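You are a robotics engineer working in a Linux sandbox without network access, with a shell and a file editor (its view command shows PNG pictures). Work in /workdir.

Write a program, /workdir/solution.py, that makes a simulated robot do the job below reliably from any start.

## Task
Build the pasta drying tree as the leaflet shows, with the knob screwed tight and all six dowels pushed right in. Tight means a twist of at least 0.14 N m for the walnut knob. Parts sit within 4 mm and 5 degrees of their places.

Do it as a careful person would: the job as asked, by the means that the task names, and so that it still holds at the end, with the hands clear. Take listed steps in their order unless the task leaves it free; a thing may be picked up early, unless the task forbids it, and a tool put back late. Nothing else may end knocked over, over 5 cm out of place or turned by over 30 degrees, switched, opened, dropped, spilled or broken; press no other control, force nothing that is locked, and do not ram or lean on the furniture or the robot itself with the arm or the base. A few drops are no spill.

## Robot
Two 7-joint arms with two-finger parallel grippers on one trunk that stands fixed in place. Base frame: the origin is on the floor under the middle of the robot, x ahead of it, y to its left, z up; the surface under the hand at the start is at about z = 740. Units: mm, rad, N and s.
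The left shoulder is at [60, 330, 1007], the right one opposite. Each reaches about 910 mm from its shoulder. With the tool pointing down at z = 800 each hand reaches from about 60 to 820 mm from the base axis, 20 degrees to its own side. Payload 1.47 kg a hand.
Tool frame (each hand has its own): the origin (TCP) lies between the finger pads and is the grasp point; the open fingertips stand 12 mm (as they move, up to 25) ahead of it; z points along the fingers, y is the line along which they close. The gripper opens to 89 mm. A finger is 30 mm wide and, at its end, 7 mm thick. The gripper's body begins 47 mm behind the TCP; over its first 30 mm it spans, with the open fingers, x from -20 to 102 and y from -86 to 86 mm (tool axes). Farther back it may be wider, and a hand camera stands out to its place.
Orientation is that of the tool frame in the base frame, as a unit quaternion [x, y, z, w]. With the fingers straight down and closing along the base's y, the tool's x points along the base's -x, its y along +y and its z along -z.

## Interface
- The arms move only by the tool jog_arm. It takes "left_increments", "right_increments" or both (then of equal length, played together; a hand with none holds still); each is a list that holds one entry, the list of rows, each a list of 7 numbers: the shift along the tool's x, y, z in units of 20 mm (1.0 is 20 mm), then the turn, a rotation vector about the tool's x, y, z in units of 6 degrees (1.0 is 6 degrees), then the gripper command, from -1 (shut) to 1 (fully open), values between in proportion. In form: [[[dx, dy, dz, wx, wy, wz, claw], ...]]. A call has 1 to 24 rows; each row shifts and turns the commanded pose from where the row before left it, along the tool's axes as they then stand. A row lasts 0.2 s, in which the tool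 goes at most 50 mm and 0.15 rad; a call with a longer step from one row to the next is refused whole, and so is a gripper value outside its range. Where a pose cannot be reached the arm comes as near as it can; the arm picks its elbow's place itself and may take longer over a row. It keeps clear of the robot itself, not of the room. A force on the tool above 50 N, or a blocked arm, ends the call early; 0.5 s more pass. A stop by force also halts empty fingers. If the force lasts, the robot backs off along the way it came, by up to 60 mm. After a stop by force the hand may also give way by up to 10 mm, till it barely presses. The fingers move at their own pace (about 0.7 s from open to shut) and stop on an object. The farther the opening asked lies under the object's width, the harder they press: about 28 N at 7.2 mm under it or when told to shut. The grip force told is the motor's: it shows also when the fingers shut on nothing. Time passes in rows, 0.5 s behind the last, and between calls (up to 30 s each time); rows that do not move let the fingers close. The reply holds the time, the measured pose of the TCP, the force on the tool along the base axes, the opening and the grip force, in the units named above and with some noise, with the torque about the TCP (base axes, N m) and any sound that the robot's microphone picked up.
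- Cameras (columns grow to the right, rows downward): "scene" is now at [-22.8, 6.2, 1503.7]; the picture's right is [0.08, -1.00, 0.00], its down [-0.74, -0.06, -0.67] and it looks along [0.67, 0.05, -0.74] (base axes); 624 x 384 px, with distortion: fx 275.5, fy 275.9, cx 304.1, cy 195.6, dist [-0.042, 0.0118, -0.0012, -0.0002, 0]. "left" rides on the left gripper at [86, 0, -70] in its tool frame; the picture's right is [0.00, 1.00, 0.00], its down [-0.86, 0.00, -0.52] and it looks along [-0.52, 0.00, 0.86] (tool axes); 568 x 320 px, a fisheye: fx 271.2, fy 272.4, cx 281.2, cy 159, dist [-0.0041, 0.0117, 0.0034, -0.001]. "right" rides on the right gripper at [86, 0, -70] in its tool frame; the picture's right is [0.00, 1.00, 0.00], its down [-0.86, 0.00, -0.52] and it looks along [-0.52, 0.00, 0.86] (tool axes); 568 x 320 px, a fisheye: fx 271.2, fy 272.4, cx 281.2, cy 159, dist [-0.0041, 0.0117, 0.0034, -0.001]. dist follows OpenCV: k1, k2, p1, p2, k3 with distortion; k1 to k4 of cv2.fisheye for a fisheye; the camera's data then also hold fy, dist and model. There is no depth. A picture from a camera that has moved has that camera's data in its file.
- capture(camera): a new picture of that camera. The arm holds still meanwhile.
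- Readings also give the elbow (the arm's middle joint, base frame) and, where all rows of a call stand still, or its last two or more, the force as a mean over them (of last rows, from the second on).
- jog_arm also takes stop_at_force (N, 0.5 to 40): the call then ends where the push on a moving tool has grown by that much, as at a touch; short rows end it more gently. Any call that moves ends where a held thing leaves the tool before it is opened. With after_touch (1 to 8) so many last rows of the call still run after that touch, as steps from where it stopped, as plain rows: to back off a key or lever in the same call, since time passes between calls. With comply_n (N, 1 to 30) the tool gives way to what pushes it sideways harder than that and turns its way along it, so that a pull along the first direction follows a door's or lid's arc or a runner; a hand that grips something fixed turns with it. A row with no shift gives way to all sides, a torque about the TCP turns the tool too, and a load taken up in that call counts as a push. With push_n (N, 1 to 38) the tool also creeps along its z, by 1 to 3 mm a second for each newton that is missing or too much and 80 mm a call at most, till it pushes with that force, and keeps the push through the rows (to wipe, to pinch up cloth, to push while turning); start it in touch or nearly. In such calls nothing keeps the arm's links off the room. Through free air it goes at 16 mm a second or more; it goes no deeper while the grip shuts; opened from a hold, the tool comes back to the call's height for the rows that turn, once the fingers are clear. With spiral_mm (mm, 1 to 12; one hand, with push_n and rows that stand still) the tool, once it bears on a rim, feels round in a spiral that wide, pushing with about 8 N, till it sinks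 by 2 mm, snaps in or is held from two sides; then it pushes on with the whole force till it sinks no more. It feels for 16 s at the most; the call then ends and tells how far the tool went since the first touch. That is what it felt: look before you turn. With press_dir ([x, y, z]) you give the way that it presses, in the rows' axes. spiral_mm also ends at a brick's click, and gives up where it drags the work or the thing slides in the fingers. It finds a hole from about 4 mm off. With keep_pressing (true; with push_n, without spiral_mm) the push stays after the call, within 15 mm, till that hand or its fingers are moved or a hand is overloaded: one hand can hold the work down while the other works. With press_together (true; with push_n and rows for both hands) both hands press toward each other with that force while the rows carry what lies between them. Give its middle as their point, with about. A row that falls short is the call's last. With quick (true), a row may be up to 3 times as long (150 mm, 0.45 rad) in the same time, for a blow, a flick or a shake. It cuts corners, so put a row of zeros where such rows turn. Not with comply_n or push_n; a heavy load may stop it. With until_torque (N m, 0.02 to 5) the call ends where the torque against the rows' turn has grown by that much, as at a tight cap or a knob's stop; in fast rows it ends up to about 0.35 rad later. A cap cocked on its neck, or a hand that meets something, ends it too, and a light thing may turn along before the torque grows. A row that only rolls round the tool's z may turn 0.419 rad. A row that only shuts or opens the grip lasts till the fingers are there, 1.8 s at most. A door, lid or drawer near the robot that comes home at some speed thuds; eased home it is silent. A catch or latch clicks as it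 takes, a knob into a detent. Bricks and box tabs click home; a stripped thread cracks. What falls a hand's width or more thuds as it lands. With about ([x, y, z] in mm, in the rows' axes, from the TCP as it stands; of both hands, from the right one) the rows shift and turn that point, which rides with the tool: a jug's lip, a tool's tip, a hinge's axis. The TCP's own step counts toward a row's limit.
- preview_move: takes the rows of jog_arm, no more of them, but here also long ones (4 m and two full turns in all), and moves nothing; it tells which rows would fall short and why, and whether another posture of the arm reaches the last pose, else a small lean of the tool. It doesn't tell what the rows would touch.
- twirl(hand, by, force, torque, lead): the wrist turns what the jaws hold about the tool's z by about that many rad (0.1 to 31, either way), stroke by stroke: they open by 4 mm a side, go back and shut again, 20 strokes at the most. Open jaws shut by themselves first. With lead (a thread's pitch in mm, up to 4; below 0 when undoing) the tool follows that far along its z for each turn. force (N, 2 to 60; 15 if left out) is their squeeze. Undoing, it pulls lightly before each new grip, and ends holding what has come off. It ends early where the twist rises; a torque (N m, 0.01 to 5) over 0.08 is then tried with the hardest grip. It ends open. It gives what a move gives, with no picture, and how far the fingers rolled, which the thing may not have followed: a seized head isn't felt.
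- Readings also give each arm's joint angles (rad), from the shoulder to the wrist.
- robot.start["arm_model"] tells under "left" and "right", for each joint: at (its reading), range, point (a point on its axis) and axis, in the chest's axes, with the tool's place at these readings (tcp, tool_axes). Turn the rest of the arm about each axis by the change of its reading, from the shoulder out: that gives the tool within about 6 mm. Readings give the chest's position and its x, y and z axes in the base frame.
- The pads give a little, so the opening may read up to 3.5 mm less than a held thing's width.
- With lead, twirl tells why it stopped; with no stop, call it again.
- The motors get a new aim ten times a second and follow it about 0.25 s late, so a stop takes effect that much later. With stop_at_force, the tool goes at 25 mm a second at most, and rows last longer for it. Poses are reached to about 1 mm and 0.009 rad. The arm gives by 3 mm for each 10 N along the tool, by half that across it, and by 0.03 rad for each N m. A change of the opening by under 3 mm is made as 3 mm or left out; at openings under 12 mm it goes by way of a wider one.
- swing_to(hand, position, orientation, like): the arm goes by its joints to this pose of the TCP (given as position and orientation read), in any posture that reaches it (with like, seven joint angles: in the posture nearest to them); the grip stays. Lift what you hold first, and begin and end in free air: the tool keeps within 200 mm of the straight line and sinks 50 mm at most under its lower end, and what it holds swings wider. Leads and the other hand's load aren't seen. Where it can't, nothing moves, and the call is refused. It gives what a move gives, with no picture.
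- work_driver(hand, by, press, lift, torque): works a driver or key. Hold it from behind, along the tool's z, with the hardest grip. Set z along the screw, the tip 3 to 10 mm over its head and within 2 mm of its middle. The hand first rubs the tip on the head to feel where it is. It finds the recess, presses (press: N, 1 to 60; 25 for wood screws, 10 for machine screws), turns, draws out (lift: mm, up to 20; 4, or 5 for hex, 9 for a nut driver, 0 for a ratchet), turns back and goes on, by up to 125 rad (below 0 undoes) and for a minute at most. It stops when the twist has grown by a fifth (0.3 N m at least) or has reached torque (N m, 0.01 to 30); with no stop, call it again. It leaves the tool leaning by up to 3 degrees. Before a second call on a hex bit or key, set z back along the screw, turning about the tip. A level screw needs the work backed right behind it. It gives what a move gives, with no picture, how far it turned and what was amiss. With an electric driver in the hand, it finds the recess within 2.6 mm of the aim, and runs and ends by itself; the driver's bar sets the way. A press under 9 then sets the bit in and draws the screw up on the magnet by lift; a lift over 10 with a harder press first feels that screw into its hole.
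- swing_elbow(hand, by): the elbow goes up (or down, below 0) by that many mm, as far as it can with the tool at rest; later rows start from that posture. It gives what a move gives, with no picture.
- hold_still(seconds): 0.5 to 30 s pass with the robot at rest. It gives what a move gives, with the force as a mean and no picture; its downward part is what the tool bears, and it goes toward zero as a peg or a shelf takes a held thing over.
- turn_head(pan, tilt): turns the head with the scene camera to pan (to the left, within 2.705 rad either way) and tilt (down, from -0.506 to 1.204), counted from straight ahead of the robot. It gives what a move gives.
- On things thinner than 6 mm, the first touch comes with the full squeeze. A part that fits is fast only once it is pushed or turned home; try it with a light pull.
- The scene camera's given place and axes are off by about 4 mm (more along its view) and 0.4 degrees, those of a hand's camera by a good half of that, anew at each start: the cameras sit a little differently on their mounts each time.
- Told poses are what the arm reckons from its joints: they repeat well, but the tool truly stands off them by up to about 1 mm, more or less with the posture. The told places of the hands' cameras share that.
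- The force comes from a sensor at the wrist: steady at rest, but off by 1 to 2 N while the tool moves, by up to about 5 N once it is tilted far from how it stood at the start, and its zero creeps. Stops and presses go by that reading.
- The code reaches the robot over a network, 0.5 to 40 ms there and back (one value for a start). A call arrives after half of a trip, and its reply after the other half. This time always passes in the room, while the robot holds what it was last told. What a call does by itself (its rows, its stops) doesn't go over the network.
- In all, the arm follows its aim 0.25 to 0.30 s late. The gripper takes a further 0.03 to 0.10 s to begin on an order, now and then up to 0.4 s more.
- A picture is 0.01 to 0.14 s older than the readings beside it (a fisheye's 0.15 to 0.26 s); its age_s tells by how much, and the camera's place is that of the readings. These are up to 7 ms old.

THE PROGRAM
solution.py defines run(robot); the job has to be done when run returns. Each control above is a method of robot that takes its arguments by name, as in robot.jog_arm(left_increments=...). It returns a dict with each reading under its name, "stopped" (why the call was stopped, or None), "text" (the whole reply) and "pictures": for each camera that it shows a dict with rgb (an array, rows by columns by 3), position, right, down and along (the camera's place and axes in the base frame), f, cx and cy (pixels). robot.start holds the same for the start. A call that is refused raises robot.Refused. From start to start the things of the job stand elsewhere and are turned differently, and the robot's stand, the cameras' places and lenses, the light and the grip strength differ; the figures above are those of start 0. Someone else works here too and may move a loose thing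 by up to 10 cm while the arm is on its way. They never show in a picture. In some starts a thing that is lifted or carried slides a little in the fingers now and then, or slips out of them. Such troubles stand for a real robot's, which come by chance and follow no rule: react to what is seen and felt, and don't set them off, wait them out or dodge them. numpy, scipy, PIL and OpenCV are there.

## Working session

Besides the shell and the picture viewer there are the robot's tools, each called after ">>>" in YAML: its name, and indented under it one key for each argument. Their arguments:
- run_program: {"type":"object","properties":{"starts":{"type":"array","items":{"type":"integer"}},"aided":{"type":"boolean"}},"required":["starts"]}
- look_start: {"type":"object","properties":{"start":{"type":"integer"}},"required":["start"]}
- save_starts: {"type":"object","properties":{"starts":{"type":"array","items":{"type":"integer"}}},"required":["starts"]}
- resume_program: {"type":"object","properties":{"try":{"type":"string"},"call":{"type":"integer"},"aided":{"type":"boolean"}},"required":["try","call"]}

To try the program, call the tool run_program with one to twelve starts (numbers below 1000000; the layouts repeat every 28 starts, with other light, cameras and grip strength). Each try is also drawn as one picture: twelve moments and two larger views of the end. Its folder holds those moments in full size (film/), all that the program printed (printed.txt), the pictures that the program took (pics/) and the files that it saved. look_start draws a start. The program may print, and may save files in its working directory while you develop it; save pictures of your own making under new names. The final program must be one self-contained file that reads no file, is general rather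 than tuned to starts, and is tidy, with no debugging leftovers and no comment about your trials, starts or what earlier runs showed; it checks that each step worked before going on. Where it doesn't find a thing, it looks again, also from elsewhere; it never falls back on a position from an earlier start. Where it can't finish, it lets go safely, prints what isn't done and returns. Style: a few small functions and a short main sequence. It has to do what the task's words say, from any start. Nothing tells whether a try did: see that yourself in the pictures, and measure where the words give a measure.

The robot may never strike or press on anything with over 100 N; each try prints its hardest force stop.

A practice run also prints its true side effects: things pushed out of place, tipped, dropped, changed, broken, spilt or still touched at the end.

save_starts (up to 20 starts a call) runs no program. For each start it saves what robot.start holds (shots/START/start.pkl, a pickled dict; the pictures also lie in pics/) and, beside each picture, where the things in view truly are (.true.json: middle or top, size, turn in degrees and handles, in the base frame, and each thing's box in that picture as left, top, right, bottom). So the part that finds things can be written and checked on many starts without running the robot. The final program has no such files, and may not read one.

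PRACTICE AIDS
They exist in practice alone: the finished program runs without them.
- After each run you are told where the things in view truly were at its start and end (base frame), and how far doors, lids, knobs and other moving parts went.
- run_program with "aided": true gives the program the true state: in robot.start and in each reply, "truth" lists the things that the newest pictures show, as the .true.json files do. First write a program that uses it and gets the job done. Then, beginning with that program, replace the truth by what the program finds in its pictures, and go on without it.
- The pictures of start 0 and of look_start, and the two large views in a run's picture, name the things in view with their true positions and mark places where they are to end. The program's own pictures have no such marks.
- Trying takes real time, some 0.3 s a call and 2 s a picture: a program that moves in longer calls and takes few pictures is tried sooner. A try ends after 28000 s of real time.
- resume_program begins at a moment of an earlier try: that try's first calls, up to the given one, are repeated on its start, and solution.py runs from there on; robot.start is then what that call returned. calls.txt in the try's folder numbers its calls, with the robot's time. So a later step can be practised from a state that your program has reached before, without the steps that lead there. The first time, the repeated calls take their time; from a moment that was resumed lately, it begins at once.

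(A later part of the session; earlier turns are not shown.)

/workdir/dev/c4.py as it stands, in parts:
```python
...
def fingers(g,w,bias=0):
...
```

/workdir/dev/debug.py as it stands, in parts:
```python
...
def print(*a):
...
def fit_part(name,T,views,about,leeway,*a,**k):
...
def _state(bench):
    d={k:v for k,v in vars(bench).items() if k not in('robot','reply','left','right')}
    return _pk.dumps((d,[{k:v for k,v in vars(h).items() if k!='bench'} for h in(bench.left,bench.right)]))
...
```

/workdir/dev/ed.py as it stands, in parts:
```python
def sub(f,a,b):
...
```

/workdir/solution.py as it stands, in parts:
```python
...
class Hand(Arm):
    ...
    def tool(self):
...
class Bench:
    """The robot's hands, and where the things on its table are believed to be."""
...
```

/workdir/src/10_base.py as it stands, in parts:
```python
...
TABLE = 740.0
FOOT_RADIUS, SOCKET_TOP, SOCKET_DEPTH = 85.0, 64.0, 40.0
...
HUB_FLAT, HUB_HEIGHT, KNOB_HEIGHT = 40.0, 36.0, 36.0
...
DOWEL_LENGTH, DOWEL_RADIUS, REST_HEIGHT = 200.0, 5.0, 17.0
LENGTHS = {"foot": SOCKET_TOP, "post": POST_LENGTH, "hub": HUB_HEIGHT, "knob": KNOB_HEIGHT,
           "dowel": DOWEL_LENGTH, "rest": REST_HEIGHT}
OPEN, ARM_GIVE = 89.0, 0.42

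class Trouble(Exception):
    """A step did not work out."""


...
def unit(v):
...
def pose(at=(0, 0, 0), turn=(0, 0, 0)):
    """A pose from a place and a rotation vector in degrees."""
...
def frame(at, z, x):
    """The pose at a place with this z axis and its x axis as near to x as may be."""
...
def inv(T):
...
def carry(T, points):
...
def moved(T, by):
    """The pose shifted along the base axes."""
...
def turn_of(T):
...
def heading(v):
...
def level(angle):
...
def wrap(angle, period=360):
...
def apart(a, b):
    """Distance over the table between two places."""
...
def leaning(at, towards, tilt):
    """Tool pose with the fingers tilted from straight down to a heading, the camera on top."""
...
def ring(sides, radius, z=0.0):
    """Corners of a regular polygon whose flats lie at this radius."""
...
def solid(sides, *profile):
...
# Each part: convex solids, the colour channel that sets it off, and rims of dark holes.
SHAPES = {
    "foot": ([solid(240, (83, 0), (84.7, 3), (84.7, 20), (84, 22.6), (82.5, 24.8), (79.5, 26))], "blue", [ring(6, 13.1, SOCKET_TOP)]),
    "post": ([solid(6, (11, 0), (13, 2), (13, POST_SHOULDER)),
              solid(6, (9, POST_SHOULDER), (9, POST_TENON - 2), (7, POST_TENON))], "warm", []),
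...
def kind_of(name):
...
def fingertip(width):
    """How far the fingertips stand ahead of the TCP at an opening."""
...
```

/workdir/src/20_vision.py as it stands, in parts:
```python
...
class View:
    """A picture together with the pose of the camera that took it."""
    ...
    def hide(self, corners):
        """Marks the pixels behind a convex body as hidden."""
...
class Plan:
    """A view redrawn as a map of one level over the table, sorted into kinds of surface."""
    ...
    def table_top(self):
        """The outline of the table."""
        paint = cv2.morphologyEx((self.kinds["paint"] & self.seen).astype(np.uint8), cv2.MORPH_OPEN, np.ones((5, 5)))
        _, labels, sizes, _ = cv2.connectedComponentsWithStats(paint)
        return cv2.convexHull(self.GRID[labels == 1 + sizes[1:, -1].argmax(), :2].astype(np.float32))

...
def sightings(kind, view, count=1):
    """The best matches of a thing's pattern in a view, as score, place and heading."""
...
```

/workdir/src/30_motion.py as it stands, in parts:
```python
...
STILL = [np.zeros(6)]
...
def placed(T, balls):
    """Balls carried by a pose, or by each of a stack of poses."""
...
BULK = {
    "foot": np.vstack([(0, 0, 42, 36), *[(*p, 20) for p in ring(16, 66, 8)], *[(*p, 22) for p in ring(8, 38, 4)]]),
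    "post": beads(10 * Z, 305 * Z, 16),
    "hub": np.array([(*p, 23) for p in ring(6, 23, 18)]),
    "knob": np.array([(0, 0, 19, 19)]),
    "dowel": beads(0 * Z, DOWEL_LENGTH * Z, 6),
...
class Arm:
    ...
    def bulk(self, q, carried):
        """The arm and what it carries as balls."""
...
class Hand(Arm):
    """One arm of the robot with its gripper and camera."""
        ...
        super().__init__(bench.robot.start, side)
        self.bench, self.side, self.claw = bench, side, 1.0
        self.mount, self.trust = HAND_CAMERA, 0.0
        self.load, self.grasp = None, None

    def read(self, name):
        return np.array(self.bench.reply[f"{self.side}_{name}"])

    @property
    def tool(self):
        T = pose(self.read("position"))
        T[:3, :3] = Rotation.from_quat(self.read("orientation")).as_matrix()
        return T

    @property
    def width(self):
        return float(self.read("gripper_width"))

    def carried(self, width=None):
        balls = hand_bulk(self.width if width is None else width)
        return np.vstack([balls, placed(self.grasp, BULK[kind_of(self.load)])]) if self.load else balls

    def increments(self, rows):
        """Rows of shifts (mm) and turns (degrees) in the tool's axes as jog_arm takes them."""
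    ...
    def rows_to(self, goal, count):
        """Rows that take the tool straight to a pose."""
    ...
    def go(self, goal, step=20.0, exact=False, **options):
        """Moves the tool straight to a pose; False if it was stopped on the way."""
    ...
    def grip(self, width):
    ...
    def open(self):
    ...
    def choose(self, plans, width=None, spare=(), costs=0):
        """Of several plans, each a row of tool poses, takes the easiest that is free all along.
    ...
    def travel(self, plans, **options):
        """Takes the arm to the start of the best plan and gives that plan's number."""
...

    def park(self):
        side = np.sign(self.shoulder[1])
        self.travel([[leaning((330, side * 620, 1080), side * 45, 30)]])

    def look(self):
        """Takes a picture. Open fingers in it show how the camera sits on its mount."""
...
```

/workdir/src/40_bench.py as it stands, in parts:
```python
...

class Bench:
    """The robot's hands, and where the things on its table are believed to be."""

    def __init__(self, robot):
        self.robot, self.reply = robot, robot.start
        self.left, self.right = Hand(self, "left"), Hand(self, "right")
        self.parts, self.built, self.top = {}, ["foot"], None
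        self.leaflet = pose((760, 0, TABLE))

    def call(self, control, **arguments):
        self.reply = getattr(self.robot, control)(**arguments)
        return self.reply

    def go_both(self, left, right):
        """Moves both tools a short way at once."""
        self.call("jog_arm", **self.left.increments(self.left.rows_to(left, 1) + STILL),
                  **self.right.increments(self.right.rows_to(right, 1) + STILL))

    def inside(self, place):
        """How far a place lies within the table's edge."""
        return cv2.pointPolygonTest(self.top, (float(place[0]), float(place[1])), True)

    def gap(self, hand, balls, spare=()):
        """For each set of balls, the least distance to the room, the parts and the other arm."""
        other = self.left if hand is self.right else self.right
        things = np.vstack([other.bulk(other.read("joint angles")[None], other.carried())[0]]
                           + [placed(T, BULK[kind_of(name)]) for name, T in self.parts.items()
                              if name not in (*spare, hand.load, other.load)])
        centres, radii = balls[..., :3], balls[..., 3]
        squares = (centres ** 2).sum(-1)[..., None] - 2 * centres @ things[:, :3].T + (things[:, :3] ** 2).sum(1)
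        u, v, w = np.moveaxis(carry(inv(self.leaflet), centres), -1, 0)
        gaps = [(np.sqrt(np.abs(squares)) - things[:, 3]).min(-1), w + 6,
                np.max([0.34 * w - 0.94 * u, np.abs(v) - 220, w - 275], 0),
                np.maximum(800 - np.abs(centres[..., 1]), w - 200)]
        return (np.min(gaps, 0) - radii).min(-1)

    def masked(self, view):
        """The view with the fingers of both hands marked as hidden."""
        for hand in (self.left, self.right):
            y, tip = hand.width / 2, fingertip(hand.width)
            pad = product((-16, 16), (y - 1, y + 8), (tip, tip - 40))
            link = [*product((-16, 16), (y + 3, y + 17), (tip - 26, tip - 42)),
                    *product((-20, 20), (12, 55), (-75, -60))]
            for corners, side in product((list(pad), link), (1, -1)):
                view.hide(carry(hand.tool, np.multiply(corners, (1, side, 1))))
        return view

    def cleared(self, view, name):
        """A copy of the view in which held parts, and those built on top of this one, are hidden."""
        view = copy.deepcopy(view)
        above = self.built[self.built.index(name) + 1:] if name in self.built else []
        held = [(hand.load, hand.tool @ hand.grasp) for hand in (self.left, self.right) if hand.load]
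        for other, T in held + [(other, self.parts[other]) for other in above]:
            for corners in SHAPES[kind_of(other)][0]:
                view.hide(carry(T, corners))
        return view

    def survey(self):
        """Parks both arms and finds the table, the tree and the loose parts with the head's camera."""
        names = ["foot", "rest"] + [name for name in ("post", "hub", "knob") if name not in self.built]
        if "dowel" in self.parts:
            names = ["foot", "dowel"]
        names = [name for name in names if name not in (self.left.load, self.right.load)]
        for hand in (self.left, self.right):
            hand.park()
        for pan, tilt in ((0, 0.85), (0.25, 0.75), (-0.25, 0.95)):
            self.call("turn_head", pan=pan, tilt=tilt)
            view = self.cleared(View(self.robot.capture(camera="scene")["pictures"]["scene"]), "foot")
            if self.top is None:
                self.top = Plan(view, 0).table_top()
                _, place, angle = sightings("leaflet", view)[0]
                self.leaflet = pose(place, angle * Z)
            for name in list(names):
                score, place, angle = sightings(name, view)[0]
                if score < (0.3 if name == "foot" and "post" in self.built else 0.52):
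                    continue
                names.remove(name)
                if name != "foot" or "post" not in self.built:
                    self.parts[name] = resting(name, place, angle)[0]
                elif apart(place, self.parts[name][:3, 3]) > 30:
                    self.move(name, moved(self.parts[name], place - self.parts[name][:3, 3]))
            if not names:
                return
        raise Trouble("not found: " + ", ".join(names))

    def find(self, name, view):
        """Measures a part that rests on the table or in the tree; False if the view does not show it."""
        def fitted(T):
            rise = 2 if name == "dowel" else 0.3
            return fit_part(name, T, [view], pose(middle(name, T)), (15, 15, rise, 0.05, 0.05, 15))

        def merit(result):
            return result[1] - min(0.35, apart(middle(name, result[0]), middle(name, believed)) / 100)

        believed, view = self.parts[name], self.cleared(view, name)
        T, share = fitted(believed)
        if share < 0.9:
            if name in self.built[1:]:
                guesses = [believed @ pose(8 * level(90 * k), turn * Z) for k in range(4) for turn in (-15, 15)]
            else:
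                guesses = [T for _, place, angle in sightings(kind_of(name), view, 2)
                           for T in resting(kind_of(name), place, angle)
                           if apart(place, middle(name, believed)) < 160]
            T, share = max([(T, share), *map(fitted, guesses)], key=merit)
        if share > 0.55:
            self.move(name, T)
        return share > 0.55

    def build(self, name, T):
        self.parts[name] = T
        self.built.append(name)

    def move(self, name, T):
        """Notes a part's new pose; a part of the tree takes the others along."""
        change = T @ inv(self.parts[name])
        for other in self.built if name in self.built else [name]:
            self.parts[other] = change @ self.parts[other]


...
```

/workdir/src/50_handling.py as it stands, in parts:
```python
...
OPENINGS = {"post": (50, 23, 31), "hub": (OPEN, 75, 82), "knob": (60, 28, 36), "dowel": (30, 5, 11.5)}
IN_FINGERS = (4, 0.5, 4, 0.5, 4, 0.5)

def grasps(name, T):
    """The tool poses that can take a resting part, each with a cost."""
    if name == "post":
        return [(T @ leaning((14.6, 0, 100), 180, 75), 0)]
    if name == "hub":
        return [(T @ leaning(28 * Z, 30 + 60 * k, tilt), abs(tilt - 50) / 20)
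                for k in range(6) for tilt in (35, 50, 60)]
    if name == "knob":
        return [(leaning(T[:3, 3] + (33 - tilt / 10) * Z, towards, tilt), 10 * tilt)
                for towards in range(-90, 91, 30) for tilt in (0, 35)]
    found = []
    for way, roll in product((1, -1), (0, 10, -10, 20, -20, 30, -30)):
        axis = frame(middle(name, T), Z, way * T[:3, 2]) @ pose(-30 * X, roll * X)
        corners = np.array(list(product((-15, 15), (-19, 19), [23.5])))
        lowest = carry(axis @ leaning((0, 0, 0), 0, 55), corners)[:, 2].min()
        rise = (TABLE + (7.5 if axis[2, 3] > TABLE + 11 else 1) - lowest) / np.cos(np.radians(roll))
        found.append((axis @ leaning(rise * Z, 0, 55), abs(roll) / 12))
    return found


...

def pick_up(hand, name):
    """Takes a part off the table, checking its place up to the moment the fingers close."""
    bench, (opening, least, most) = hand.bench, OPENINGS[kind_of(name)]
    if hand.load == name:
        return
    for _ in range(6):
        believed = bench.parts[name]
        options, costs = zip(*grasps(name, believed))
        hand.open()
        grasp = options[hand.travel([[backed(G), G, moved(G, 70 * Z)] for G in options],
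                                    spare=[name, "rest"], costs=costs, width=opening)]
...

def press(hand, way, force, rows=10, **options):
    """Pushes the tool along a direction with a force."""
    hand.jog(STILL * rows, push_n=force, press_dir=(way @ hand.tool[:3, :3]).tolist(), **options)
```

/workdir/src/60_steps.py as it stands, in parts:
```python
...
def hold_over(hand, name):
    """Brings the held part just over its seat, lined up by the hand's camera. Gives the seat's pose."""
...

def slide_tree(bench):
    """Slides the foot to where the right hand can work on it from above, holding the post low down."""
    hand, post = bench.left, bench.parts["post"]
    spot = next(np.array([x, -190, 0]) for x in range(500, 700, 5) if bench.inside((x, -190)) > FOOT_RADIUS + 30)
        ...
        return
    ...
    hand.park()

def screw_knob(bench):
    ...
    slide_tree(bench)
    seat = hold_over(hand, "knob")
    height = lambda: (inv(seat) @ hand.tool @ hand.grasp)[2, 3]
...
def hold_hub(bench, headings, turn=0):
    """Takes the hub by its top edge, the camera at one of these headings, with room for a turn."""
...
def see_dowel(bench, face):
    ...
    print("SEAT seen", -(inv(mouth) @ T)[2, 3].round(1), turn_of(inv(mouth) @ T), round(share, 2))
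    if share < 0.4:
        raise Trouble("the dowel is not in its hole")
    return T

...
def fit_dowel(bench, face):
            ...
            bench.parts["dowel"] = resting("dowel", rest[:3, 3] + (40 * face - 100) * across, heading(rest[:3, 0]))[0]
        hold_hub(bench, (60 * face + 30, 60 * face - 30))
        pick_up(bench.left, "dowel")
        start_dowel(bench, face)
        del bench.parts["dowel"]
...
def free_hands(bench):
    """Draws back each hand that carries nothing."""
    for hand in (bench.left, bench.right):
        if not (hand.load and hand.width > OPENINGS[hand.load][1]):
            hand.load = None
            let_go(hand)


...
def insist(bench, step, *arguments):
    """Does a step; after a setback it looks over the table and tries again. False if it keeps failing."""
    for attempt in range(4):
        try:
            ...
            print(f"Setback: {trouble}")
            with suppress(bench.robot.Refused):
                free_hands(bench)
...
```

```bash
cd /workdir; cp -r src /tmp/src_023; python - <<'E'
import sys; sys.path.insert(0,'dev')
from ed import sub
sub('10','''class Trouble(Exception):
    """A step did not work out."""
''','''class Trouble(Exception):
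    """A step did not work out."""
''')
sub('10','''SHAPES = {
    "foot": ([solid(240, (83, 0), (84.7, 3), (84.7, 20), (84, 22.6), (82.5, 24.8), (79.5, 26))], "blue", [ring(6, 13.1, SOCKET_TOP)]),
''','''DISC = solid(240, (83, 0), (84.7, 3), (84.7, 20), (84, 22.6), (82.5, 24.8), (79.5, 26))
SHAPES = {
    "foot": ([DISC], "blue", [ring(6, 13.1, SOCKET_TOP)]),
    "disc": ([DISC], "blue", []),
''')
sub('10','''LENGTHS = {"foot": SOCKET_TOP, "post"''','''LENGTHS = {"foot": SOCKET_TOP, "disc": SOCKET_TOP, "post"''')
sub('20','''        """The outline of the table."""''','''        """The pose of the table's top, and its half length and width."""''')
sub('20','''        return cv2.convexHull(self.GRID[labels == 1 + sizes[1:, -1].argmax(), :2].astype(np.float32))''',
'''        cells = self.GRID[labels == 1 + sizes[1:, -1].argmax(), :2].astype(np.float32)
        centre, size, angle = cv2.minAreaRect(cells)
        return pose((*centre, TABLE), angle * Z), np.divide(size, 2)''')
sub('30','''    def park(self):
        side = np.sign(self.shoulder[1])
        self.travel([[leaning((330, side * 620, 1080), side * 45, 30)]])
''','''    def park(self):
        side = np.sign(self.shoulder[1])
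        self.travel([[leaning((330, side * 620, 1080), side * 45, 30)]])
''')
sub('30','''    @property
    def width(self):''','''    @property
    def other(self):
        return self.bench.left if self is self.bench.right else self.bench.right

    @property
    def width(self):''')
s=open('src/40_bench.py').read()
a=s.index('class Bench:'); 
s=s[:a]+'''class Bench:
    """The robot's hands, and where the things on its table are believed to be."""

    def __init__(self, robot):
        self.robot, self.reply = robot, robot.start
        self.hands = self.left, self.right = Hand(self, "left"), Hand(self, "right")
        self.parts, self.built = {}, ["foot"]
        self.table, self.size, self.leaflet = None, None, pose((760, 0, TABLE))

    def call(self, control, **arguments):
        """Runs a control of the robot, and notices when a part has left the fingers."""
        self.reply = getattr(self.robot, control)(**arguments)
        for hand in self.hands:
            if hand.load and hand.width < OPENINGS[hand.load][1]:
                name, hand.load = hand.load, None
                raise Trouble(f"the {name} has slipped out of the fingers")
        return self.reply

    def go_both(self, left, right):
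        """Moves both tools a short way at once."""
        self.call("jog_arm", **self.left.increments(self.left.rows_to(left, 1) + STILL),
                  **self.right.increments(self.right.rows_to(right, 1) + STILL))

    def inside(self, places):
        """How far places lie within the table's edge."""
        return (self.size - np.abs(carry(inv(self.table), places)[..., :2])).min(-1)

    def gap(self, hand, balls, spare=()):
        """For each set of balls, the least distance to the room, the parts and the other arm.

        A held part also has to stay over the table."""
        other = hand.other
        things = np.vstack([other.bulk(other.read("joint angles")[None], other.carried())[0]]
                           + [placed(T, BULK[kind_of(name)]) for name, T in self.parts.items()
                              if name not in (*spare, hand.load, other.load)])
        centres, radii = balls[..., :3], balls[..., 3]
        squares = (centres ** 2).sum(-1)[..., None] - 2 * centres @ things[:, :3].T + (things[:, :3] ** 2).sum(1)
        u, v, w = np.moveaxis(carry(inv(self.leaflet), centres), -1, 0)
        gaps = [(np.sqrt(np.abs(squares)) - things[:, 3]).min(-1), w + 6,
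                np.max([0.34 * w - 0.94 * u, np.abs(v) - 220, w - 275], 0),
                np.maximum(800 - np.abs(centres[..., 1]), w - 200)]
        over = self.inside(centres[:, -len(BULK[hand.load]):].mean(1)) if hand.load else np.inf
        return np.minimum((np.min(gaps, 0) - radii).min(-1), over)

    def masked(self, view):
        """The view with the fingers of both hands marked as hidden."""
        for hand in self.hands:
            y, tip = hand.width / 2, fingertip(hand.width)
            pad = product((-16, 16), (y - 1, y + 8), (tip, tip - 40))
            link = [*product((-16, 16), (y + 3, y + 17), (tip - 26, tip - 42)),
                    *product((-20, 20), (12, 55), (-75, -60))]
            for corners, side in product((list(pad), link), (1, -1)):
                view.hide(carry(hand.tool, np.multiply(corners, (1, side, 1))))
        return view

    def cleared(self, view, name):
        """A copy of the view in which held parts, and those built on top of this one, are hidden."""
        view = copy.deepcopy(view)
        above = self.built[self.built.index(name) + 1:] if name in self.built else []
        held = [(hand.load, hand.tool @ hand.grasp) for hand in self.hands if hand.load]
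        for other, T in held + [(other, self.parts[other]) for other in above]:
            for corners in SHAPES[kind_of(other)][0]:
                view.hide(carry(T, corners))
        return view

    def survey(self):
        """Clears the view and finds the table, the tree and the loose parts with the head's camera."""
        names = ["dowel"] * ("dowel" in self.parts) if "knob" in self.built else ["rest", "post", "hub", "knob"]
        names = ["foot"] + [name for name in names if name not in (*self.built, self.left.load, self.right.load)]
        for hand in self.hands:
            hover(hand) if hand.load else hand.park()
        for pan, tilt in ((0, 0.85), (0.25, 0.75), (-0.25, 0.95)):
            self.call("turn_head", pan=pan, tilt=tilt)
            view = View(self.robot.capture(camera="scene")["pictures"]["scene"])
            if self.table is None:
                self.table, self.size = Plan(view, 0).table_top()
                _, place, angle = sightings("leaflet", view)[0]
                self.leaflet = pose(place, angle * Z)
            for name in list(names):
                score, place, angle = sightings(name, self.cleared(view, "post"))[0]
                print("SEAT sighting", name, round(score, 2), place, angle)
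                if score < 0.52:
                    continue
                names.remove(name)
                if name != "foot" or "post" not in self.built:
                    self.parts[name] = resting(name, place, angle)[0]
                elif apart(place, self.parts[name][:3, 3]) > 18:
                    self.move(name, moved(self.parts[name], place - self.parts[name][:3, 3]))
            if not names:
                return
        raise Trouble("not found: " + ", ".join(names))

    def guesses(self, name, view):
        """Poses near which a part may be, the likeliest first."""
        believed = self.parts[name]
        yield believed
        if name in self.built[1:]:
            for (radius, count), turn in product(((0, 1), (10, 5), (24, 10)), (20, -20, 0)):
                yield from (believed @ pose(radius * level(360 * k / count), turn * Z) for k in range(count))
            return
        for _, place, angle in sightings(name, view, 2):
            if apart(place, middle(name, believed)) < 160:
                standing = name == "foot" and "post" in self.built
                yield from [moved(believed, place - believed[:3, 3])] if standing else resting(name, place, angle)

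    def find(self, name, view):
        """Measures a part that rests on the table or in the tree; False if the view does not show it."""
        shape = "disc" if name == "foot" and "post" in self.built else name
        leeway = (15, 15, 2 if name == "dowel" else 0.3, 0.05, 0.05, 0.05 if shape == "disc" else 15)
        view, before, fits = self.cleared(view, name), middle(name, self.parts[name]), []
        for guess in self.guesses(name, view):
            T, share = fit_part(shape, guess, [view], pose(middle(name, guess)), leeway)
            another = name == "dowel" and apart(middle(name, T), before) > 22
            fits.append((share - 0.35 * another, share, T))
            if fits[-1][0] > 0.9:
                break
        _, share, T = max(fits, key=lambda result: result[0])
        if share > 0.55:
            self.move(name, T)
        return share > 0.55

    def build(self, name, T):
        self.parts[name] = T
        self.built.append(name)

    def move(self, name, T):
        """Notes a part's new pose; a part of the tree takes the others along."""
        change = T @ inv(self.parts[name])
        for other in self.built if name in self.built else [name]:
            self.parts[other] = change @ self.parts[other]


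def middle(name, T):
    return carry(T, LENGTHS[kind_of(name)] / 2 * Z)


def resting(kind, place, angle):
    """The poses in which a part may rest at a place where its pattern was seen."""
    def lying(height, angle):
        return frame(place + height * Z, level(angle), Z) @ pose(-LENGTHS[kind] / 2 * Z)

    if kind == "post":
        return [lying(13, angle + 180), lying(13, angle)]
    if kind == "dowel":
        return [lying(REST_HEIGHT, angle + 180), lying(DOWEL_RADIUS, angle + 180)]
    if kind == "knob":
        return [pose(place), pose(place + KNOB_HEIGHT * Z, 180 * X), *(lying(16.6, 45 * k) for k in range(8))]
    return [pose(place, (angle + turn) * Z) for turn in (0, 20, 40)]
'''
open('src/40_bench.py','w').write(s)

s=open('src/50_handling.py').read()
a=s.index('def grasps('); b=s.index('def press(')
s=s[:a]+'''def fingers_low(G, width):
    """How far over the table the fingertips are at a tool pose."""
    return carry(G, list(product((-15, 15), (-width / 2, width / 2), [fingertip(0)])))[:, 2].min() - TABLE


def slant(grasp):
    """The tilt of the tool at which a part in this grasp stands upright."""
    return np.degrees(np.arctan2(grasp[0, 2], -grasp[2, 2]))


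def grasps(bench, name):
    """The tool poses that can take a resting part, each with a cost."""
    T, found = bench.parts[name], []
    if name == "post":
        return [(T @ leaning((14.6, 0, 100), 180, 75), 0)]
    if name == "hub":
        best = 50 if apart(bench.parts["foot"][:3, 3], bench.right.shoulder) < 780 else 70
        return [(T @ leaning(28 * Z, 30 + 60 * k, tilt), abs(tilt - best) / 12)
                for k in range(6) for tilt in (35, 50, 60)]
    if name == "knob":
        headings = range(-180, 180, 30) if abs(T[2, 2]) > 0.9 else heading(T[:3, 2]) + np.array([0, 180])
        for towards, tilt in product(headings, (0, 35, 58, -32)):
            G = leaning(carry(T, 22 * Z), towards, tilt) @ pose(-11 * Z)
            G = moved(G, max(0, 1.5 - fingers_low(G, 0)) * Z)
            found.append((G, abs(slant(inv(G) @ T) - 5) / 3))
        return found
    for way, roll in product((1, -1), (0, 10, -10, 20, -20, 30, -30)):
        axis = frame(middle(name, T), Z, way * T[:3, 2]) @ pose(-30 * X, roll * X)
        rise = (7.5 if axis[2, 3] > TABLE + 11 else 1) - fingers_low(axis @ leaning((0, 0, 0), 0, 55), 38)
        found.append((axis @ leaning(rise / np.cos(np.radians(roll)) * Z, 0, 55), abs(roll) / 12))
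    return found


def backed(T, by=60):
    """A tool pose drawn back and up from T."""
    return moved(T, by * (0.7 * Z - T[:3, 2]))


def approaches(bench, name):
    """The ways to pick a part up, as arguments for a hand's choose or travel."""
    options, costs = zip(*grasps(bench, name))
    return dict(plans=[[backed(G), G, moved(G, 70 * Z)] for G in options], costs=costs,
                spare=[name, "rest"], width=OPENINGS[name][0])


def change(name, before, after):
    """How far a part has moved, in mm, with a degree counted as one."""
    turn = turn_of(inv(before) @ after)[:2 if name == "knob" else 3]
    return max(np.linalg.norm(middle(name, after) - middle(name, before)), np.linalg.norm(turn))


def pick_up(hand, name):
    """Takes a part off the table, checking its place up to the moment the fingers close."""
    bench, (opening, least, most) = hand.bench, OPENINGS[name]
    for _ in range(6):
        believed, ways = bench.parts[name], approaches(bench, name)
        hand.open()
        planned = ways["plans"][hand.travel(**ways)][1]
        start = hand.tool
        if not bench.find(name, hand.look()):
            raise Trouble(f"the {name} is not where it was")
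        if change(name, believed, bench.parts[name]) > 8:
            continue
        grasp = min((G for G, _ in grasps(bench, name)), key=lambda G: np.linalg.norm(G[:3, :3] - planned[:3, :3]))
        hand.grip(opening)
        hand.go(backed(grasp, 25))
        hand.go(grasp, exact=True, stop_at_force=7)
        believed = bench.parts[name]
        if (np.linalg.norm((hand.tool - grasp)[:3, 3]) < 2.5 and bench.find(name, hand.look())
                and change(name, believed, bench.parts[name]) < 2.5):
            break
        hand.go(start)
    else:
        raise Trouble(f"the {name} does not stay in place")
    if not least < hand.grip(0) < most:
        raise Trouble(f"the fingers missed the {name}")
    hand.load, hand.grasp = name, inv(hand.tool) @ bench.parts[name]
    if name == "dowel" and hand.grasp[2, 2] > 0:
        hand.grasp = hand.grasp @ pose(DOWEL_LENGTH * Z, 180 * X)
    hand.go(moved(hand.tool, 70 * Z), step=12)
    check_load(hand, [hand.look()])


def check_load(hand, views):
    """Measures how the held part sits in the fingers."""
    slips = [pose((x, 0, z), turn * Y) for x, z, turn in product((0, 9, -9), (0, 9, -9), (0, 12, -12))]
    best, share = None, 0
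    for slip in slips:
        best, share = max([(best, share)] + [
            fit_part(hand.load, hand.tool @ slip @ hand.grasp, views, hand.tool, IN_FINGERS, channel)
            for channel in (None, "any")], key=lambda result: result[1])
        if share > 0.6:
            break
    if share < 0.3:
        raise Trouble(f"the {hand.load} is not seen in the fingers")
    hand.grasp = inv(hand.tool) @ best


def let_go(hand, back=60):
    """Opens the fingers round a part that stands by itself, and draws back."""
    if hand.load:
        hand.bench.parts[hand.load] = hand.tool @ hand.grasp
    hand.load = None
    hand.grip(min(hand.width + 22, OPEN))
    hand.go(backed(hand.tool, back))


def hover(hand, side=None):
    """Takes the held part to just over a free spot of the table, ready to be laid down.

    The spot lies near the given y, or else on the hand's own side."""
    bench, name = hand.bench, hand.load
    near = (560, (150 if hand is bench.left else -470) if side is None else side)
    tilts = wrap(slant(hand.grasp) + np.array([90, -90] if name in ("post", "dowel") else [0, 90, -90, 180]))
    tilt = tilts[np.argmin(np.maximum(np.abs(tilts - 14), 52))]
    height = TABLE - carry(leaning((0, 0, 0), 0, tilt) @ hand.grasp, np.vstack(SHAPES[name][0]))[:, 2].min()
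    others = np.vstack([placed(T, BULK[kind_of(other)]) for other, T in bench.parts.items() if other != name])
    spots = []
    for x, y, towards in product(range(440, 800, 60), range(-530, 500, 60), range(0, 360, 45)):
        G = leaning((x, y, height), towards, tilt)
        balls = placed(G @ hand.grasp, BULK[name])
        room = np.linalg.norm(balls[:, None, :2] - others[:, :2], axis=2).min()
        if room > 50 and bench.inside(balls[:, :3]).min() > 60:
            spots.append((apart(near, (x, y)) / 200 - min(room, 150) / 150, [moved(G, 50 * Z), moved(G, 8 * Z)]))
    spots = sorted(spots, key=lambda spot: spot[0])[:80]
    hand.travel([plan for _, plan in spots], costs=[cost for cost, _ in spots])


def put_down(hand, side=None):
    """Lays the held part on the table, upright if the grasp allows."""
    hover(hand, side)
    hand.go(moved(hand.tool, -35 * Z), stop_at_force=3)
    hand.go(moved(hand.tool, -25 * Z), step=1.5, stop_at_force=3)
    press(hand, -Z, 1.5, rows=12)
    let_go(hand)


def bring_within_reach(hand, name):
    """Has the other hand fetch a part that this one cannot get at."""
    if hand.load != name and hand.choose(**approaches(hand.bench, name)) is None:
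        hand.park()
        pick_up(hand.other, name)
        put_down(hand.other, 60)
        hand.other.park()


def take(hand, name):
    """Gets a part into a hand as building needs it: the knob has to be held from straight above."""
    for _ in range(6):
        if hand.load != name:
            bring_within_reach(hand, name)
            pick_up(hand, name)
        if name != "knob" or abs(slant(hand.grasp)) < 8:
            return
        put_down(hand)
    raise Trouble(f"the {name} does not stay upright")


'''+s[b:]
open('src/50_handling.py','w').write(s)

s=open('src/60_steps.py').read()
a=s.index('def slide_tree('); b=s.index('    seat = hold_over(hand, "knob")')
s=s[:a]+'''def way_to_work(bench):
    """The shift that takes the tree to where the right hand can work on it from above."""
    spots = np.linspace((500, -190, TABLE), (700, -190, TABLE), 41)
    return (spots[np.argmax(bench.inside(spots) > FOOT_RADIUS + 30)] - bench.parts["foot"][:3, 3]) * (1, 1, 0)


def slide_tree(hand, most):
    """Slides the tree towards its work place, the post held low down with a finger behind it."""
    bench, post = hand.bench, hand.bench.parts["post"]
    way = unit(way_to_work(bench)) * min(np.linalg.norm(way_to_work(bench)), most)
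    options = [(post @ leaning(70 * Z, towards, 72), pose(post[:3, 3] + way, turn * Z) @ pose(-post[:3, 3]))
               for towards in range(30, 390, 60) for turn in (0, 20, -20, 40, -40)]
    hand.open()
    grasp, shift = options[hand.travel(
        [[G @ pose(-90 * Z), G, shift @ G, shift @ G @ pose(-90 * Z)] for G, shift in options], spare=bench.built,
        costs=[abs(G[:3, 2] @ unit(way)) + abs((shift @ G)[:3, 2] @ unit(way)) for G, shift in options])]
    if not bench.find("foot", hand.look()) or change("post", post, bench.parts["post"]) > 15:
        raise Trouble("the tree is not where it was")
    if not (hand.go(grasp, exact=True, stop_at_force=7) and 22 < hand.grip(0) < 31):
        raise Trouble("the fingers missed the post")
    hand.go(shift @ grasp, step=8)
    bench.move("post", shift @ post)
    hand.open()
    hand.go(hand.tool @ pose(-90 * Z))
    if not bench.find("foot", hand.look()):
        raise Trouble("the tree has not come along")


def screw_knob(bench):
    """Takes the knob, moves the tree within reach, sets the knob on the stud and turns it tight."""
    hand = bench.right
    if apart(bench.parts["foot"][:3, 3], bench.left.shoulder) > 870 and not hand.load:
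        slide_tree(hand, 100)
    take(hand, "knob")
    for _ in range(3):
        if np.linalg.norm(way_to_work(bench)) > 25:
            hover(hand)
            slide_tree(bench.left, 400)
    bench.left.park()
'''+s[b:]
s=s.replace('''    pick_up(hand, name)
    for _ in range(3):
        seat''','''    take(hand, name)
    for _ in range(3):
        seat''')
s=s.replace('''        hold_hub(bench, (60 * face + 30, 60 * face - 30))
        pick_up(bench.left, "dowel")
''','''        bring_within_reach(bench.left, "dowel")
        hold_hub(bench, (60 * face + 30, 60 * face - 30))
        take(bench.left, "dowel")
''')
s=s.replace('''    if share < 0.4:
        raise Trouble("the dowel is not in its hole")''','''    if share < 0.4:
        bench.parts["dowel"] = bench.parts.pop(bench.built.pop())
        raise Trouble("the dowel is not in its hole")''')
s=s.replace('''    for hand in (bench.left, bench.right):
        if not (hand.load and hand.width > OPENINGS[hand.load][1]):
            hand.load = None
            let_go(hand)
''','''    for hand in bench.hands:
        if not hand.load:
            let_go(hand)
''')
s=s.replace('''    for hand in (bench.left, bench.right):
        if hand.load:
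            put_down''','''    for hand in bench.hands:
        if hand.load:
            put_down''')
s=s.replace('''            with suppress(bench.robot.Refused):''','''            with suppress(Trouble, bench.robot.Refused):''')
s=s.replace('for attempt in range(4):','for attempt in range(6):')
open('src/60_steps.py','w').write(s)
E
sed -i "s/if k not in('robot','reply','left','right')/if k not in('robot','reply','left','right','hands')/" dev/debug.py; ./mk.sh; cat dev/x.sh dev/exp1.py dev/ed.py
```

```text
1318 solution.py
#!/bin/sh
# dev/x.sh START file
cd /workdir; cat src/*.py dev/exp1.py $2 > solution.py
python - $1 >> solution.py <<'PY'
import sys,pickle
st=pickle.load(open(f"shots/{int(sys.argv[1])%28}/start.pkl",'rb'))
print('_ST='+repr(pickle.dumps({k:st[k] for k in('arm_model','chest position')})))
PY
python -m py_compile solution.py

import pickle,builtins
np.set_printoptions(precision=1,suppress=True,linewidth=200)
def status(b,tag):
    r=b.robot.capture(camera='right')
    t={}
    for x in r['truth']: t.setdefault(x['name'].split()[-1],[]).append(x)
    hub=t['hub'][0]; h=np.array(hub['centre'])
    out=[]
    for d in t['dowel']:
        if d['centre'][2]>1000:
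            v=np.array(d['centre'])-h
            out.append(f"d{140-np.linalg.norm(v-[0,0,2])+0.3:.1f} h{heading(v):.0f} z{v[2]:.0f} {d['yaw']:.0f}/{d['tilt']}")
    way=b.left.tool[:3,:3]@unit([0.59,-0.01,0.81])
    print(tag,'t%.0f'%b.reply['clock'],'L',b.left.tool[:3,3],'F%.1f'%-(b.left.read('wrist_force')@way),b.left.read('wrist_force'),'hub',hub['tilt'],out)
def prep(robot):
    robot.start={**pickle.loads(_ST),**robot.start}
    b=Bench(robot); b.left.claw=b.right.claw=-1.0
    return b
def sub(f,a,b):
    f='/workdir/src/'+[x for x in __import__('os').listdir('/workdir/src') if x.startswith(f)][0]
    s=open(f).read(); assert s.count(a)==1,(f,a,s.count(a)); open(f,'w').write(s.replace(a,b))
```

```bash
cd /workdir; python - <<'E'
import sys; sys.path.insert(0,'dev')
from ed import sub
s=open('src/60_steps.py').read()
a=s.index('def slide_tree('); b=s.index('def screw_knob(')
s=s[:a]+'''def slide_tree(hand, most):
    """Slides the tree towards its work place, the post held low down with a finger behind it."""
    bench, post = hand.bench, hand.bench.parts["post"]
    way = unit(way_to_work(bench)) * min(np.linalg.norm(way_to_work(bench)), most)
    ends = [(post @ G, moved(post, way) @ pose(turn=turn * Z) @ G) for turn in (0, 20, -20, 40, -40)
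            for G in (leaning(70 * Z, towards, 72) for towards in range(30, 390, 60))]
    hand.open()
    start, end = ends[hand.travel([[a @ pose(-90 * Z), a, b, b @ pose(-90 * Z)] for a, b in ends], spare=bench.built,
                                  costs=[abs(a[:3, 2] @ unit(way)) + abs(b[:3, 2] @ unit(way)) for a, b in ends])]
    if not bench.find("foot", hand.look()):
        raise Trouble("the tree is not where it was")
    if change("post", post, bench.parts["post"]) > 20:
        return
    if not (hand.go(bench.parts["post"] @ inv(post) @ start, exact=True, stop_at_force=7) and 22 < hand.grip(0) < 31):
        raise Trouble("the fingers missed the post")
    hand.go(end, step=8)
    bench.move("post", end @ inv(start) @ post)
    hand.open()
    hand.go(hand.tool @ pose(-90 * Z))
    if not bench.find("foot", hand.look()):
        raise Trouble("the tree has not come along")


'''+s[b:]
open('src/60_steps.py','w').write(s)
E
cat > dev/y.sh <<'E'
#!/bin/sh
# dev/y.sh file : experiment with the debug wrapper
cd /workdir; (cat src/*.py $1; echo "_RESUME=None"; cat dev/debug.py) > solution.py; python -m py_compile solution.py
E
chmod +x dev/y.sh
cat > dev/e6.py <<'E'

def truth(b,key):
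    r=b.robot.capture(camera='scene')
    return [(t['centre'],round(t['yaw']),t['tilt']) for t in r['truth'] if key in t['name'] and (key!='dowel' or ('birch' in t['name']))]
def knob_drop(b,up,tilt):
    h=b.right
    take(h,'knob'); hover(h)
    h.go(moved(h.tool,(up-50)*Z)@pose(turn=tilt*Y))
    b.parts['knob']=moved(h.tool@h.grasp,-up*Z); h.load=None; h.grip(OPEN); b.call('hold_still',seconds=2); h.go(backed(h.tool))
    h.park(); print('knob dropped',up,tilt,truth(b,'knob')); b.survey()
def dowel_drop(b,up,where):
    h=b.left
    take(h,'dowel'); print('held',h.width,h.grasp[:3,3])
    if where: hover(h,where); h.go(moved(h.tool,(up-50)*Z))
    else: h.go(moved(h.tool,(up-70)*Z))
    h.load=None; h.grip(OPEN); b.call('hold_still',seconds=2); h.go(backed(h.tool))
    h.park(); print('dowel dropped',up,where,truth(b,'dowel')); b.survey()
def run(robot):
    b=Bench(robot); insist(b,Bench.survey)
    if b.parts['foot'][1,3]<0:
        for up,tilt in ((30,0),(70,0),(150,10),(250,0),(40,40)): insist(b,knob_drop,up,tilt)
        insist(b,lambda b: take(b.right,'knob'))
    else:
        rest=b.parts['rest']; across = rest[:3, 1] * np.sign(rest[0, 1])
        b.parts["dowel"] = resting("dowel", rest[:3, 3] -100 * across, heading(rest[:3, 0]))[0]
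        b.built.append('knob'); b.parts['knob']=b.parts['knob']
        for up,where in ((40,None),(70,None),(120,None),(200,None),(60,-100),(250,100)): insist(b,dowel_drop,up,where)
E
dev/y.sh dev/e6.py
```

```text
(no output)
```

>>> run_program:
  starts: [2,3,0,8]
  aided: true

```text
start 2: the program ran to its end; ended at 811 s after 587 calls; force stops 0; side effects: none; picture: runs/024_start2/film.png
truly, at the start (base frame, mm): marble foot middle [627.0, -56.0, 772.0], turned -87.0 degrees; beech post middle [610.0, -445.0, 753.0], turned 108.0 degrees; six-sided hub middle [760.0, -340.0, 758.0], turned 20.0 degrees; birch dowel middle [499.0, 172.0, 757.0], turned 11.0 degrees; birch dowel middle [538.0, 180.0, 757.0], turned 11.0 degrees; birch dowel middle [577.0, 187.0, 757.0], turned 11.0 degrees; birch dowel middle [618.0, 195.0, 757.0], turned -169.0 degrees; birch dowel middle [656.0, 202.0, 757.0], turned 11.0 degrees; birch dowel middle [695.0, 209.0, 757.0], turned 11.0 degrees; walnut knob middle [748.0, -191.0, 758.0], turned 55.0 degrees; dowel rest middle [598.0, 191.0, 748.0], turned -79.0 degrees
truly, at the end (base frame, mm): marble foot middle [627.0, -56.0, 772.0], turned -87.0 degrees; beech post middle [610.0, -445.0, 753.0], turned 108.0 degrees; six-sided hub middle [760.0, -340.0, 758.0], turned 20.0 degrees; birch dowel middle [499.0, 172.0, 757.0], turned 11.0 degrees; birch dowel middle [538.0, 180.0, 757.0], turned 11.0 degrees; birch dowel middle [577.0, 187.0, 757.0], turned 11.0 degrees; birch dowel middle [618.0, 195.0, 757.0], turned -169.0 degrees; birch dowel middle [656.0, 202.0, 757.0], turned 11.0 degrees; birch dowel middle [695.0, 209.0, 757.0], turned 11.0 degrees; walnut knob middle [601.0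, -580.0, 756.0], turned 24.0 degrees
39 knob dropped 30 0 [([499.0, -527.0, 758.0], 13, 0)]
72 knob dropped 70 0 [([601.0, -580.0, 756.0], 24, 71)]
82 Setback: the knob is not where it was
106 Setback: the right hand cannot get there
129 Setback: the right hand cannot get there
152 Setback: the right hand cannot get there
182 Setback: the right hand cannot get there
211 Setback: the right hand cannot get there
219 Setback: the left hand cannot get there
233 Setback: the knob is not where it was
261 Setback: the right hand cannot get there
277 Setback: the knob is not where it was
299 Setback: the right hand cannot get there
328 Setback: the right hand cannot get there
336 Setback: the left hand cannot get there
350 Setback: the knob is not where it was
365 Setback: the knob is not where it was
394 Setback: the right hand cannot get there
410 Setback: the knob is not where it was
439 Setback: the right hand cannot get there
447 Setback: the left hand cannot get there
474 Setback: the right hand cannot get there
503 Setback: the right hand cannot get there
532 Setback: the right hand cannot get there
548 Setback: the knob is not where it was
583 Setback: the right hand cannot get there

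start 3: the program ran to its end; ended at 666 s after 456 calls; force stops 0; side effects: none; picture: runs/024_start3/film.png
truly, at the start (base frame, mm): marble foot middle [626.0, -81.0, 772.0], turned 169.0 degrees; beech post middle [596.0, -411.0, 753.0], turned 73.0 degrees; six-sided hub middle [736.0, -305.0, 758.0], turned -71.0 degrees; birch dowel middle [544.0, 193.0, 757.0], turned -11.0 degrees; birch dowel middle [583.0, 185.0, 757.0], turned -11.0 degrees; birch dowel middle [622.0, 177.0, 757.0], turned -11.0 degrees; birch dowel middle [663.0, 169.0, 757.0], turned 169.0 degrees; birch dowel middle [701.0, 161.0, 757.0], turned -11.0 degrees; birch dowel middle [740.0, 153.0, 757.0], turned -11.0 degrees; walnut knob middle [695.0, -418.0, 758.0], turned -162.0 degrees; dowel rest middle [643.0, 173.0, 748.0], turned -101.0 degrees
truly, at the end (base frame, mm): marble foot middle [626.0, -81.0, 772.0], turned 169.0 degrees; beech post middle [596.0, -411.0, 753.0], turned 73.0 degrees; six-sided hub middle [736.0, -305.0, 758.0], turned -71.0 degrees; birch dowel middle [544.0, 193.0, 757.0], turned -11.0 degrees; birch dowel middle [583.0, 185.0, 757.0], turned -11.0 degrees; birch dowel middle [622.0, 177.0, 757.0], turned -11.0 degrees; birch dowel middle [663.0, 169.0, 757.0], turned 169.0 degrees; birch dowel middle [701.0, 161.0, 757.0], turned -11.0 degrees; birch dowel middle [740.0, 153.0, 757.0], turned -11.0 degrees; walnut knob middle [776.0, -507.0, 757.0], turned -157.0 degrees; pasta drying tree leaflet middle [995.0, -132.0, 873.0], turned -96.0 degrees
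34 knob dropped 30 0 [([776.0, -507.0, 757.0], -157, 82)]
44 Setback: the knob is not where it was
59 Setback: the knob is not where it was
75 Setback: the knob is not where it was
90 Setback: the knob is not where it was
106 Setback: the knob is not where it was
121 Setback: the knob is not where it was
128 Setback: the knob is not where it was
143 Setback: the knob is not where it was
158 Setback: the knob is not where it was
173 Setback: the knob is not where it was
188 Setback: the knob is not where it was
203 Setback: the knob is not where it was
210 Setback: the knob is not where it was
225 Setback: the knob is not where it was
240 Setback: the knob is not where it was
256 Setback: the knob is not where it was
271 Setback: the knob is not where it was
286 Setback: the knob is not where it was
293 Setback: the knob is not where it was
308 Setback: the knob is not where it was
324 Setback: the knob is not where it was
339 Setback: the knob is not where it was
354 Setback: the knob is not where it was
369 Setback: the knob is not where it was
376 Setback: the knob is not where it was
391 Setback: the knob is not where it was
406 Setback: the knob is not where it was
421 Setback: the knob is not where it was
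437 Setback: the knob is not where it was
452 Setback: the knob is not where it was

start 0: the program ran to its end; ended at 274 s after 207 calls; force stops 0; side effects: none; picture: runs/024_start0/film.png
truly, at the start (base frame, mm): marble foot middle [598.0, 57.0, 772.0], turned -100.0 degrees; beech post middle [647.0, -217.0, 753.0], turned 102.0 degrees; six-sided hub middle [780.0, -83.0, 758.0], turned 51.0 degrees; birch dowel middle [562.0, 335.0, 757.0], turned -5.0 degrees; birch dowel middle [602.0, 332.0, 757.0], turned -5.0 degrees; birch dowel middle [642.0, 328.0, 757.0], turned -5.0 degrees; birch dowel middle [683.0, 325.0, 757.0], turned 175.0 degrees; birch dowel middle [721.0, 321.0, 757.0], turned -5.0 degrees; birch dowel middle [761.0, 318.0, 757.0], turned -5.0 degrees; walnut knob middle [734.0, -250.0, 758.0], turned -46.0 degrees; dowel rest middle [662.0, 326.0, 748.0], turned -95.0 degrees
truly, at the end (base frame, mm): marble foot middle [598.0, 57.0, 772.0], turned -100.0 degrees; beech post middle [647.0, -217.0, 753.0], turned 102.0 degrees; six-sided hub middle [780.0, -83.0, 758.0], turned 51.0 degrees; birch dowel middle [560.0, -189.0, 745.0], turned 0.0 degrees; birch dowel middle [601.0, 332.0, 757.0], turned -5.0 degrees; birch dowel middle [641.0, 328.0, 757.0], turned -5.0 degrees; birch dowel middle [760.0, 108.0, 745.0], turned 45.0 degrees; birch dowel middle [721.0, 322.0, 757.0], turned -5.0 degrees; birch dowel middle [760.0, 318.0, 757.0], turned -5.0 degrees; walnut knob middle [734.0, -250.0, 758.0], turned -46.0 degrees
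25 held 10.0 [ 60.9   0.1 117.7]
35 dowel dropped 40 None [([562.0, 336.0, 757.0], -5, 90), ([602.0, 332.0, 757.0], -5, 90), ([642.0, 328.0, 757.0], -5, 90), ([683.0, 325.0, 757.0], 175, 90), ([721.0, 321.0, 757.0], -5, 90), ([761.0, 318.0, 757.0], -5, 90)]
58 held 9.6 [ 60.8  -0.1 117.4]
67 dowel dropped 70 None [([563.0, 336.0, 757.0], -5, 90), ([602.0, 332.0, 757.0], -5, 90), ([642.0, 328.0, 757.0], -5, 90), ([683.0, 325.0, 757.0], 175, 90), ([721.0, 321.0, 757.0], -5, 90), ([761.0, 318.0, 757.0], -5, 90)]
89 held 9.6 [ 59.6  -0.2 116.8]
99 dowel dropped 120 None [([562.0, 338.0, 757.0], -5, 90), ([602.0, 332.0, 757.0], -5, 90), ([642.0, 328.0, 757.0], -5, 90), ([683.0, 325.0, 757.0], 175, 90), ([721.0, 321.0, 757.0], -5, 90), ([761.0, 318.0, 757.0], -5, 90)]
121 held 9.6 [ 60.3   0.  117.3]
131 dowel dropped 200 None [([562.0, 339.0, 757.0], -5, 90), ([602.0, 332.0, 757.0], -5, 90), ([642.0, 328.0, 757.0], -5, 90), ([683.0, 325.0, 757.0], 175, 90), ([721.0, 321.0, 757.0], -5, 90), ([761.0, 318.0, 757.0], -5, 90)]
153 held 9.6 [ 59.7  -0.2 117.4]
166 dowel dropped 60 -100 [([560.0, -189.0, 745.0], 0, 90), ([601.0, 332.0, 757.0], -5, 90), ([641.0, 328.0, 757.0], -5, 90), ([682.0, 325.0, 757.0], 175, 90), ([721.0, 322.0, 757.0], -5, 90), ([760.0, 318.0, 757.0], -5, 90)]
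187 held 9.6 [ 60.5   0.1 117. ]
201 dowel dropped 250 100 [([560.0, -189.0, 745.0], 0, 90), ([601.0, 332.0, 757.0], -5, 90), ([641.0, 328.0, 757.0], -5, 90), ([760.0, 108.0, 745.0], 45, 90), ([721.0, 322.0, 757.0], -5, 90), ([760.0, 318.0, 757.0], -5, 90)]

start 8: the program ran to its end; ended at 281 s after 213 calls; force stops 0; side effects: none; picture: runs/024_start8/film.png
truly, at the start (base frame, mm): marble foot middle [604.0, 85.0, 772.0], turned -55.0 degrees; beech post middle [498.0, -207.0, 753.0], turned 80.0 degrees; six-sided hub middle [654.0, -344.0, 758.0], turned 112.0 degrees; birch dowel middle [506.0, 342.0, 757.0], turned 10.0 degrees; birch dowel middle [545.0, 349.0, 757.0], turned 10.0 degrees; birch dowel middle [585.0, 356.0, 757.0], turned 10.0 degrees; birch dowel middle [625.0, 364.0, 757.0], turned -170.0 degrees; birch dowel middle [663.0, 371.0, 757.0], turned 10.0 degrees; birch dowel middle [703.0, 378.0, 757.0], turned 10.0 degrees; walnut knob middle [708.0, -247.0, 758.0], turned -85.0 degrees
truly, at the end (base frame, mm): marble foot middle [604.0, 85.0, 772.0], turned -55.0 degrees; beech post middle [498.0, -207.0, 753.0], turned 80.0 degrees; six-sided hub middle [654.0, -344.0, 758.0], turned 112.0 degrees; birch dowel middle [741.0, 43.0, 745.0], turned 180.0 degrees; birch dowel middle [700.0, -130.0, 745.0], turned 45.0 degrees; birch dowel middle [585.0, 357.0, 757.0], turned 10.0 degrees; birch dowel middle [626.0, 364.0, 757.0], turned -170.0 degrees; birch dowel middle [664.0, 371.0, 757.0], turned 10.0 degrees; birch dowel middle [703.0, 378.0, 757.0], turned 10.0 degrees; walnut knob middle [708.0, -247.0, 758.0], turned -85.0 degrees
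28 held 9.9 [ 60.7   0.5 115.1]
38 dowel dropped 40 None [([506.0, 343.0, 757.0], 11, 90), ([545.0, 349.0, 757.0], 10, 90), ([584.0, 356.0, 757.0], 10, 90), ([625.0, 364.0, 757.0], -170, 90), ([663.0, 371.0, 757.0], 10, 90), ([702.0, 378.0, 757.0], 10, 90)]
60 held 9.9 [ 60.4   0.  114.7]
69 dowel dropped 70 None [([506.0, 343.0, 757.0], 11, 90), ([546.0, 351.0, 757.0], 10, 90), ([584.0, 356.0, 757.0], 10, 90), ([625.0, 364.0, 757.0], -170, 90), ([663.0, 371.0, 757.0], 10, 90), ([702.0, 378.0, 757.0], 10, 90)]
92 held 9.5 [ 60.1   0.1 116.4]
102 dowel dropped 120 None [([507.0, 344.0, 757.0], -170, 90), ([546.0, 351.0, 757.0], 10, 90), ([584.0, 356.0, 757.0], 10, 90), ([625.0, 364.0, 757.0], -170, 90), ([663.0, 371.0, 757.0], 10, 90), ([702.0, 378.0, 757.0], 10, 90)]
125 held 9.5 [ 60.1  -0.4 116.5]
135 dowel dropped 200 None [([506.0, 346.0, 757.0], -170, 90), ([546.0, 351.0, 757.0], 10, 90), ([585.0, 357.0, 757.0], 10, 90), ([626.0, 364.0, 757.0], -170, 90), ([664.0, 371.0, 757.0], 10, 90), ([703.0, 378.0, 757.0], 10, 90)]
158 held 9.5 [ 60.2  -0.5 116.2]
172 dowel dropped 60 -100 [([506.0, 346.0, 757.0], -170, 90), ([700.0, -130.0, 745.0], 45, 90), ([585.0, 357.0, 757.0], 10, 90), ([626.0, 364.0, 757.0], -170, 90), ([664.0, 371.0, 757.0], 10, 90), ([703.0, 378.0, 757.0], 10, 90)]
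194 held 9.5 [ 58.9   0.1 115.2]
207 dowel dropped 250 100 [([741.0, 43.0, 745.0], 180, 90), ([700.0, -130.0, 745.0], 45, 90), ([585.0, 357.0, 757.0], 10, 90), ([626.0, 364.0, 757.0], -170, 90), ([664.0, 371.0, 757.0], 10, 90), ([703.0, 378.0, 757.0], 10, 90)]
```

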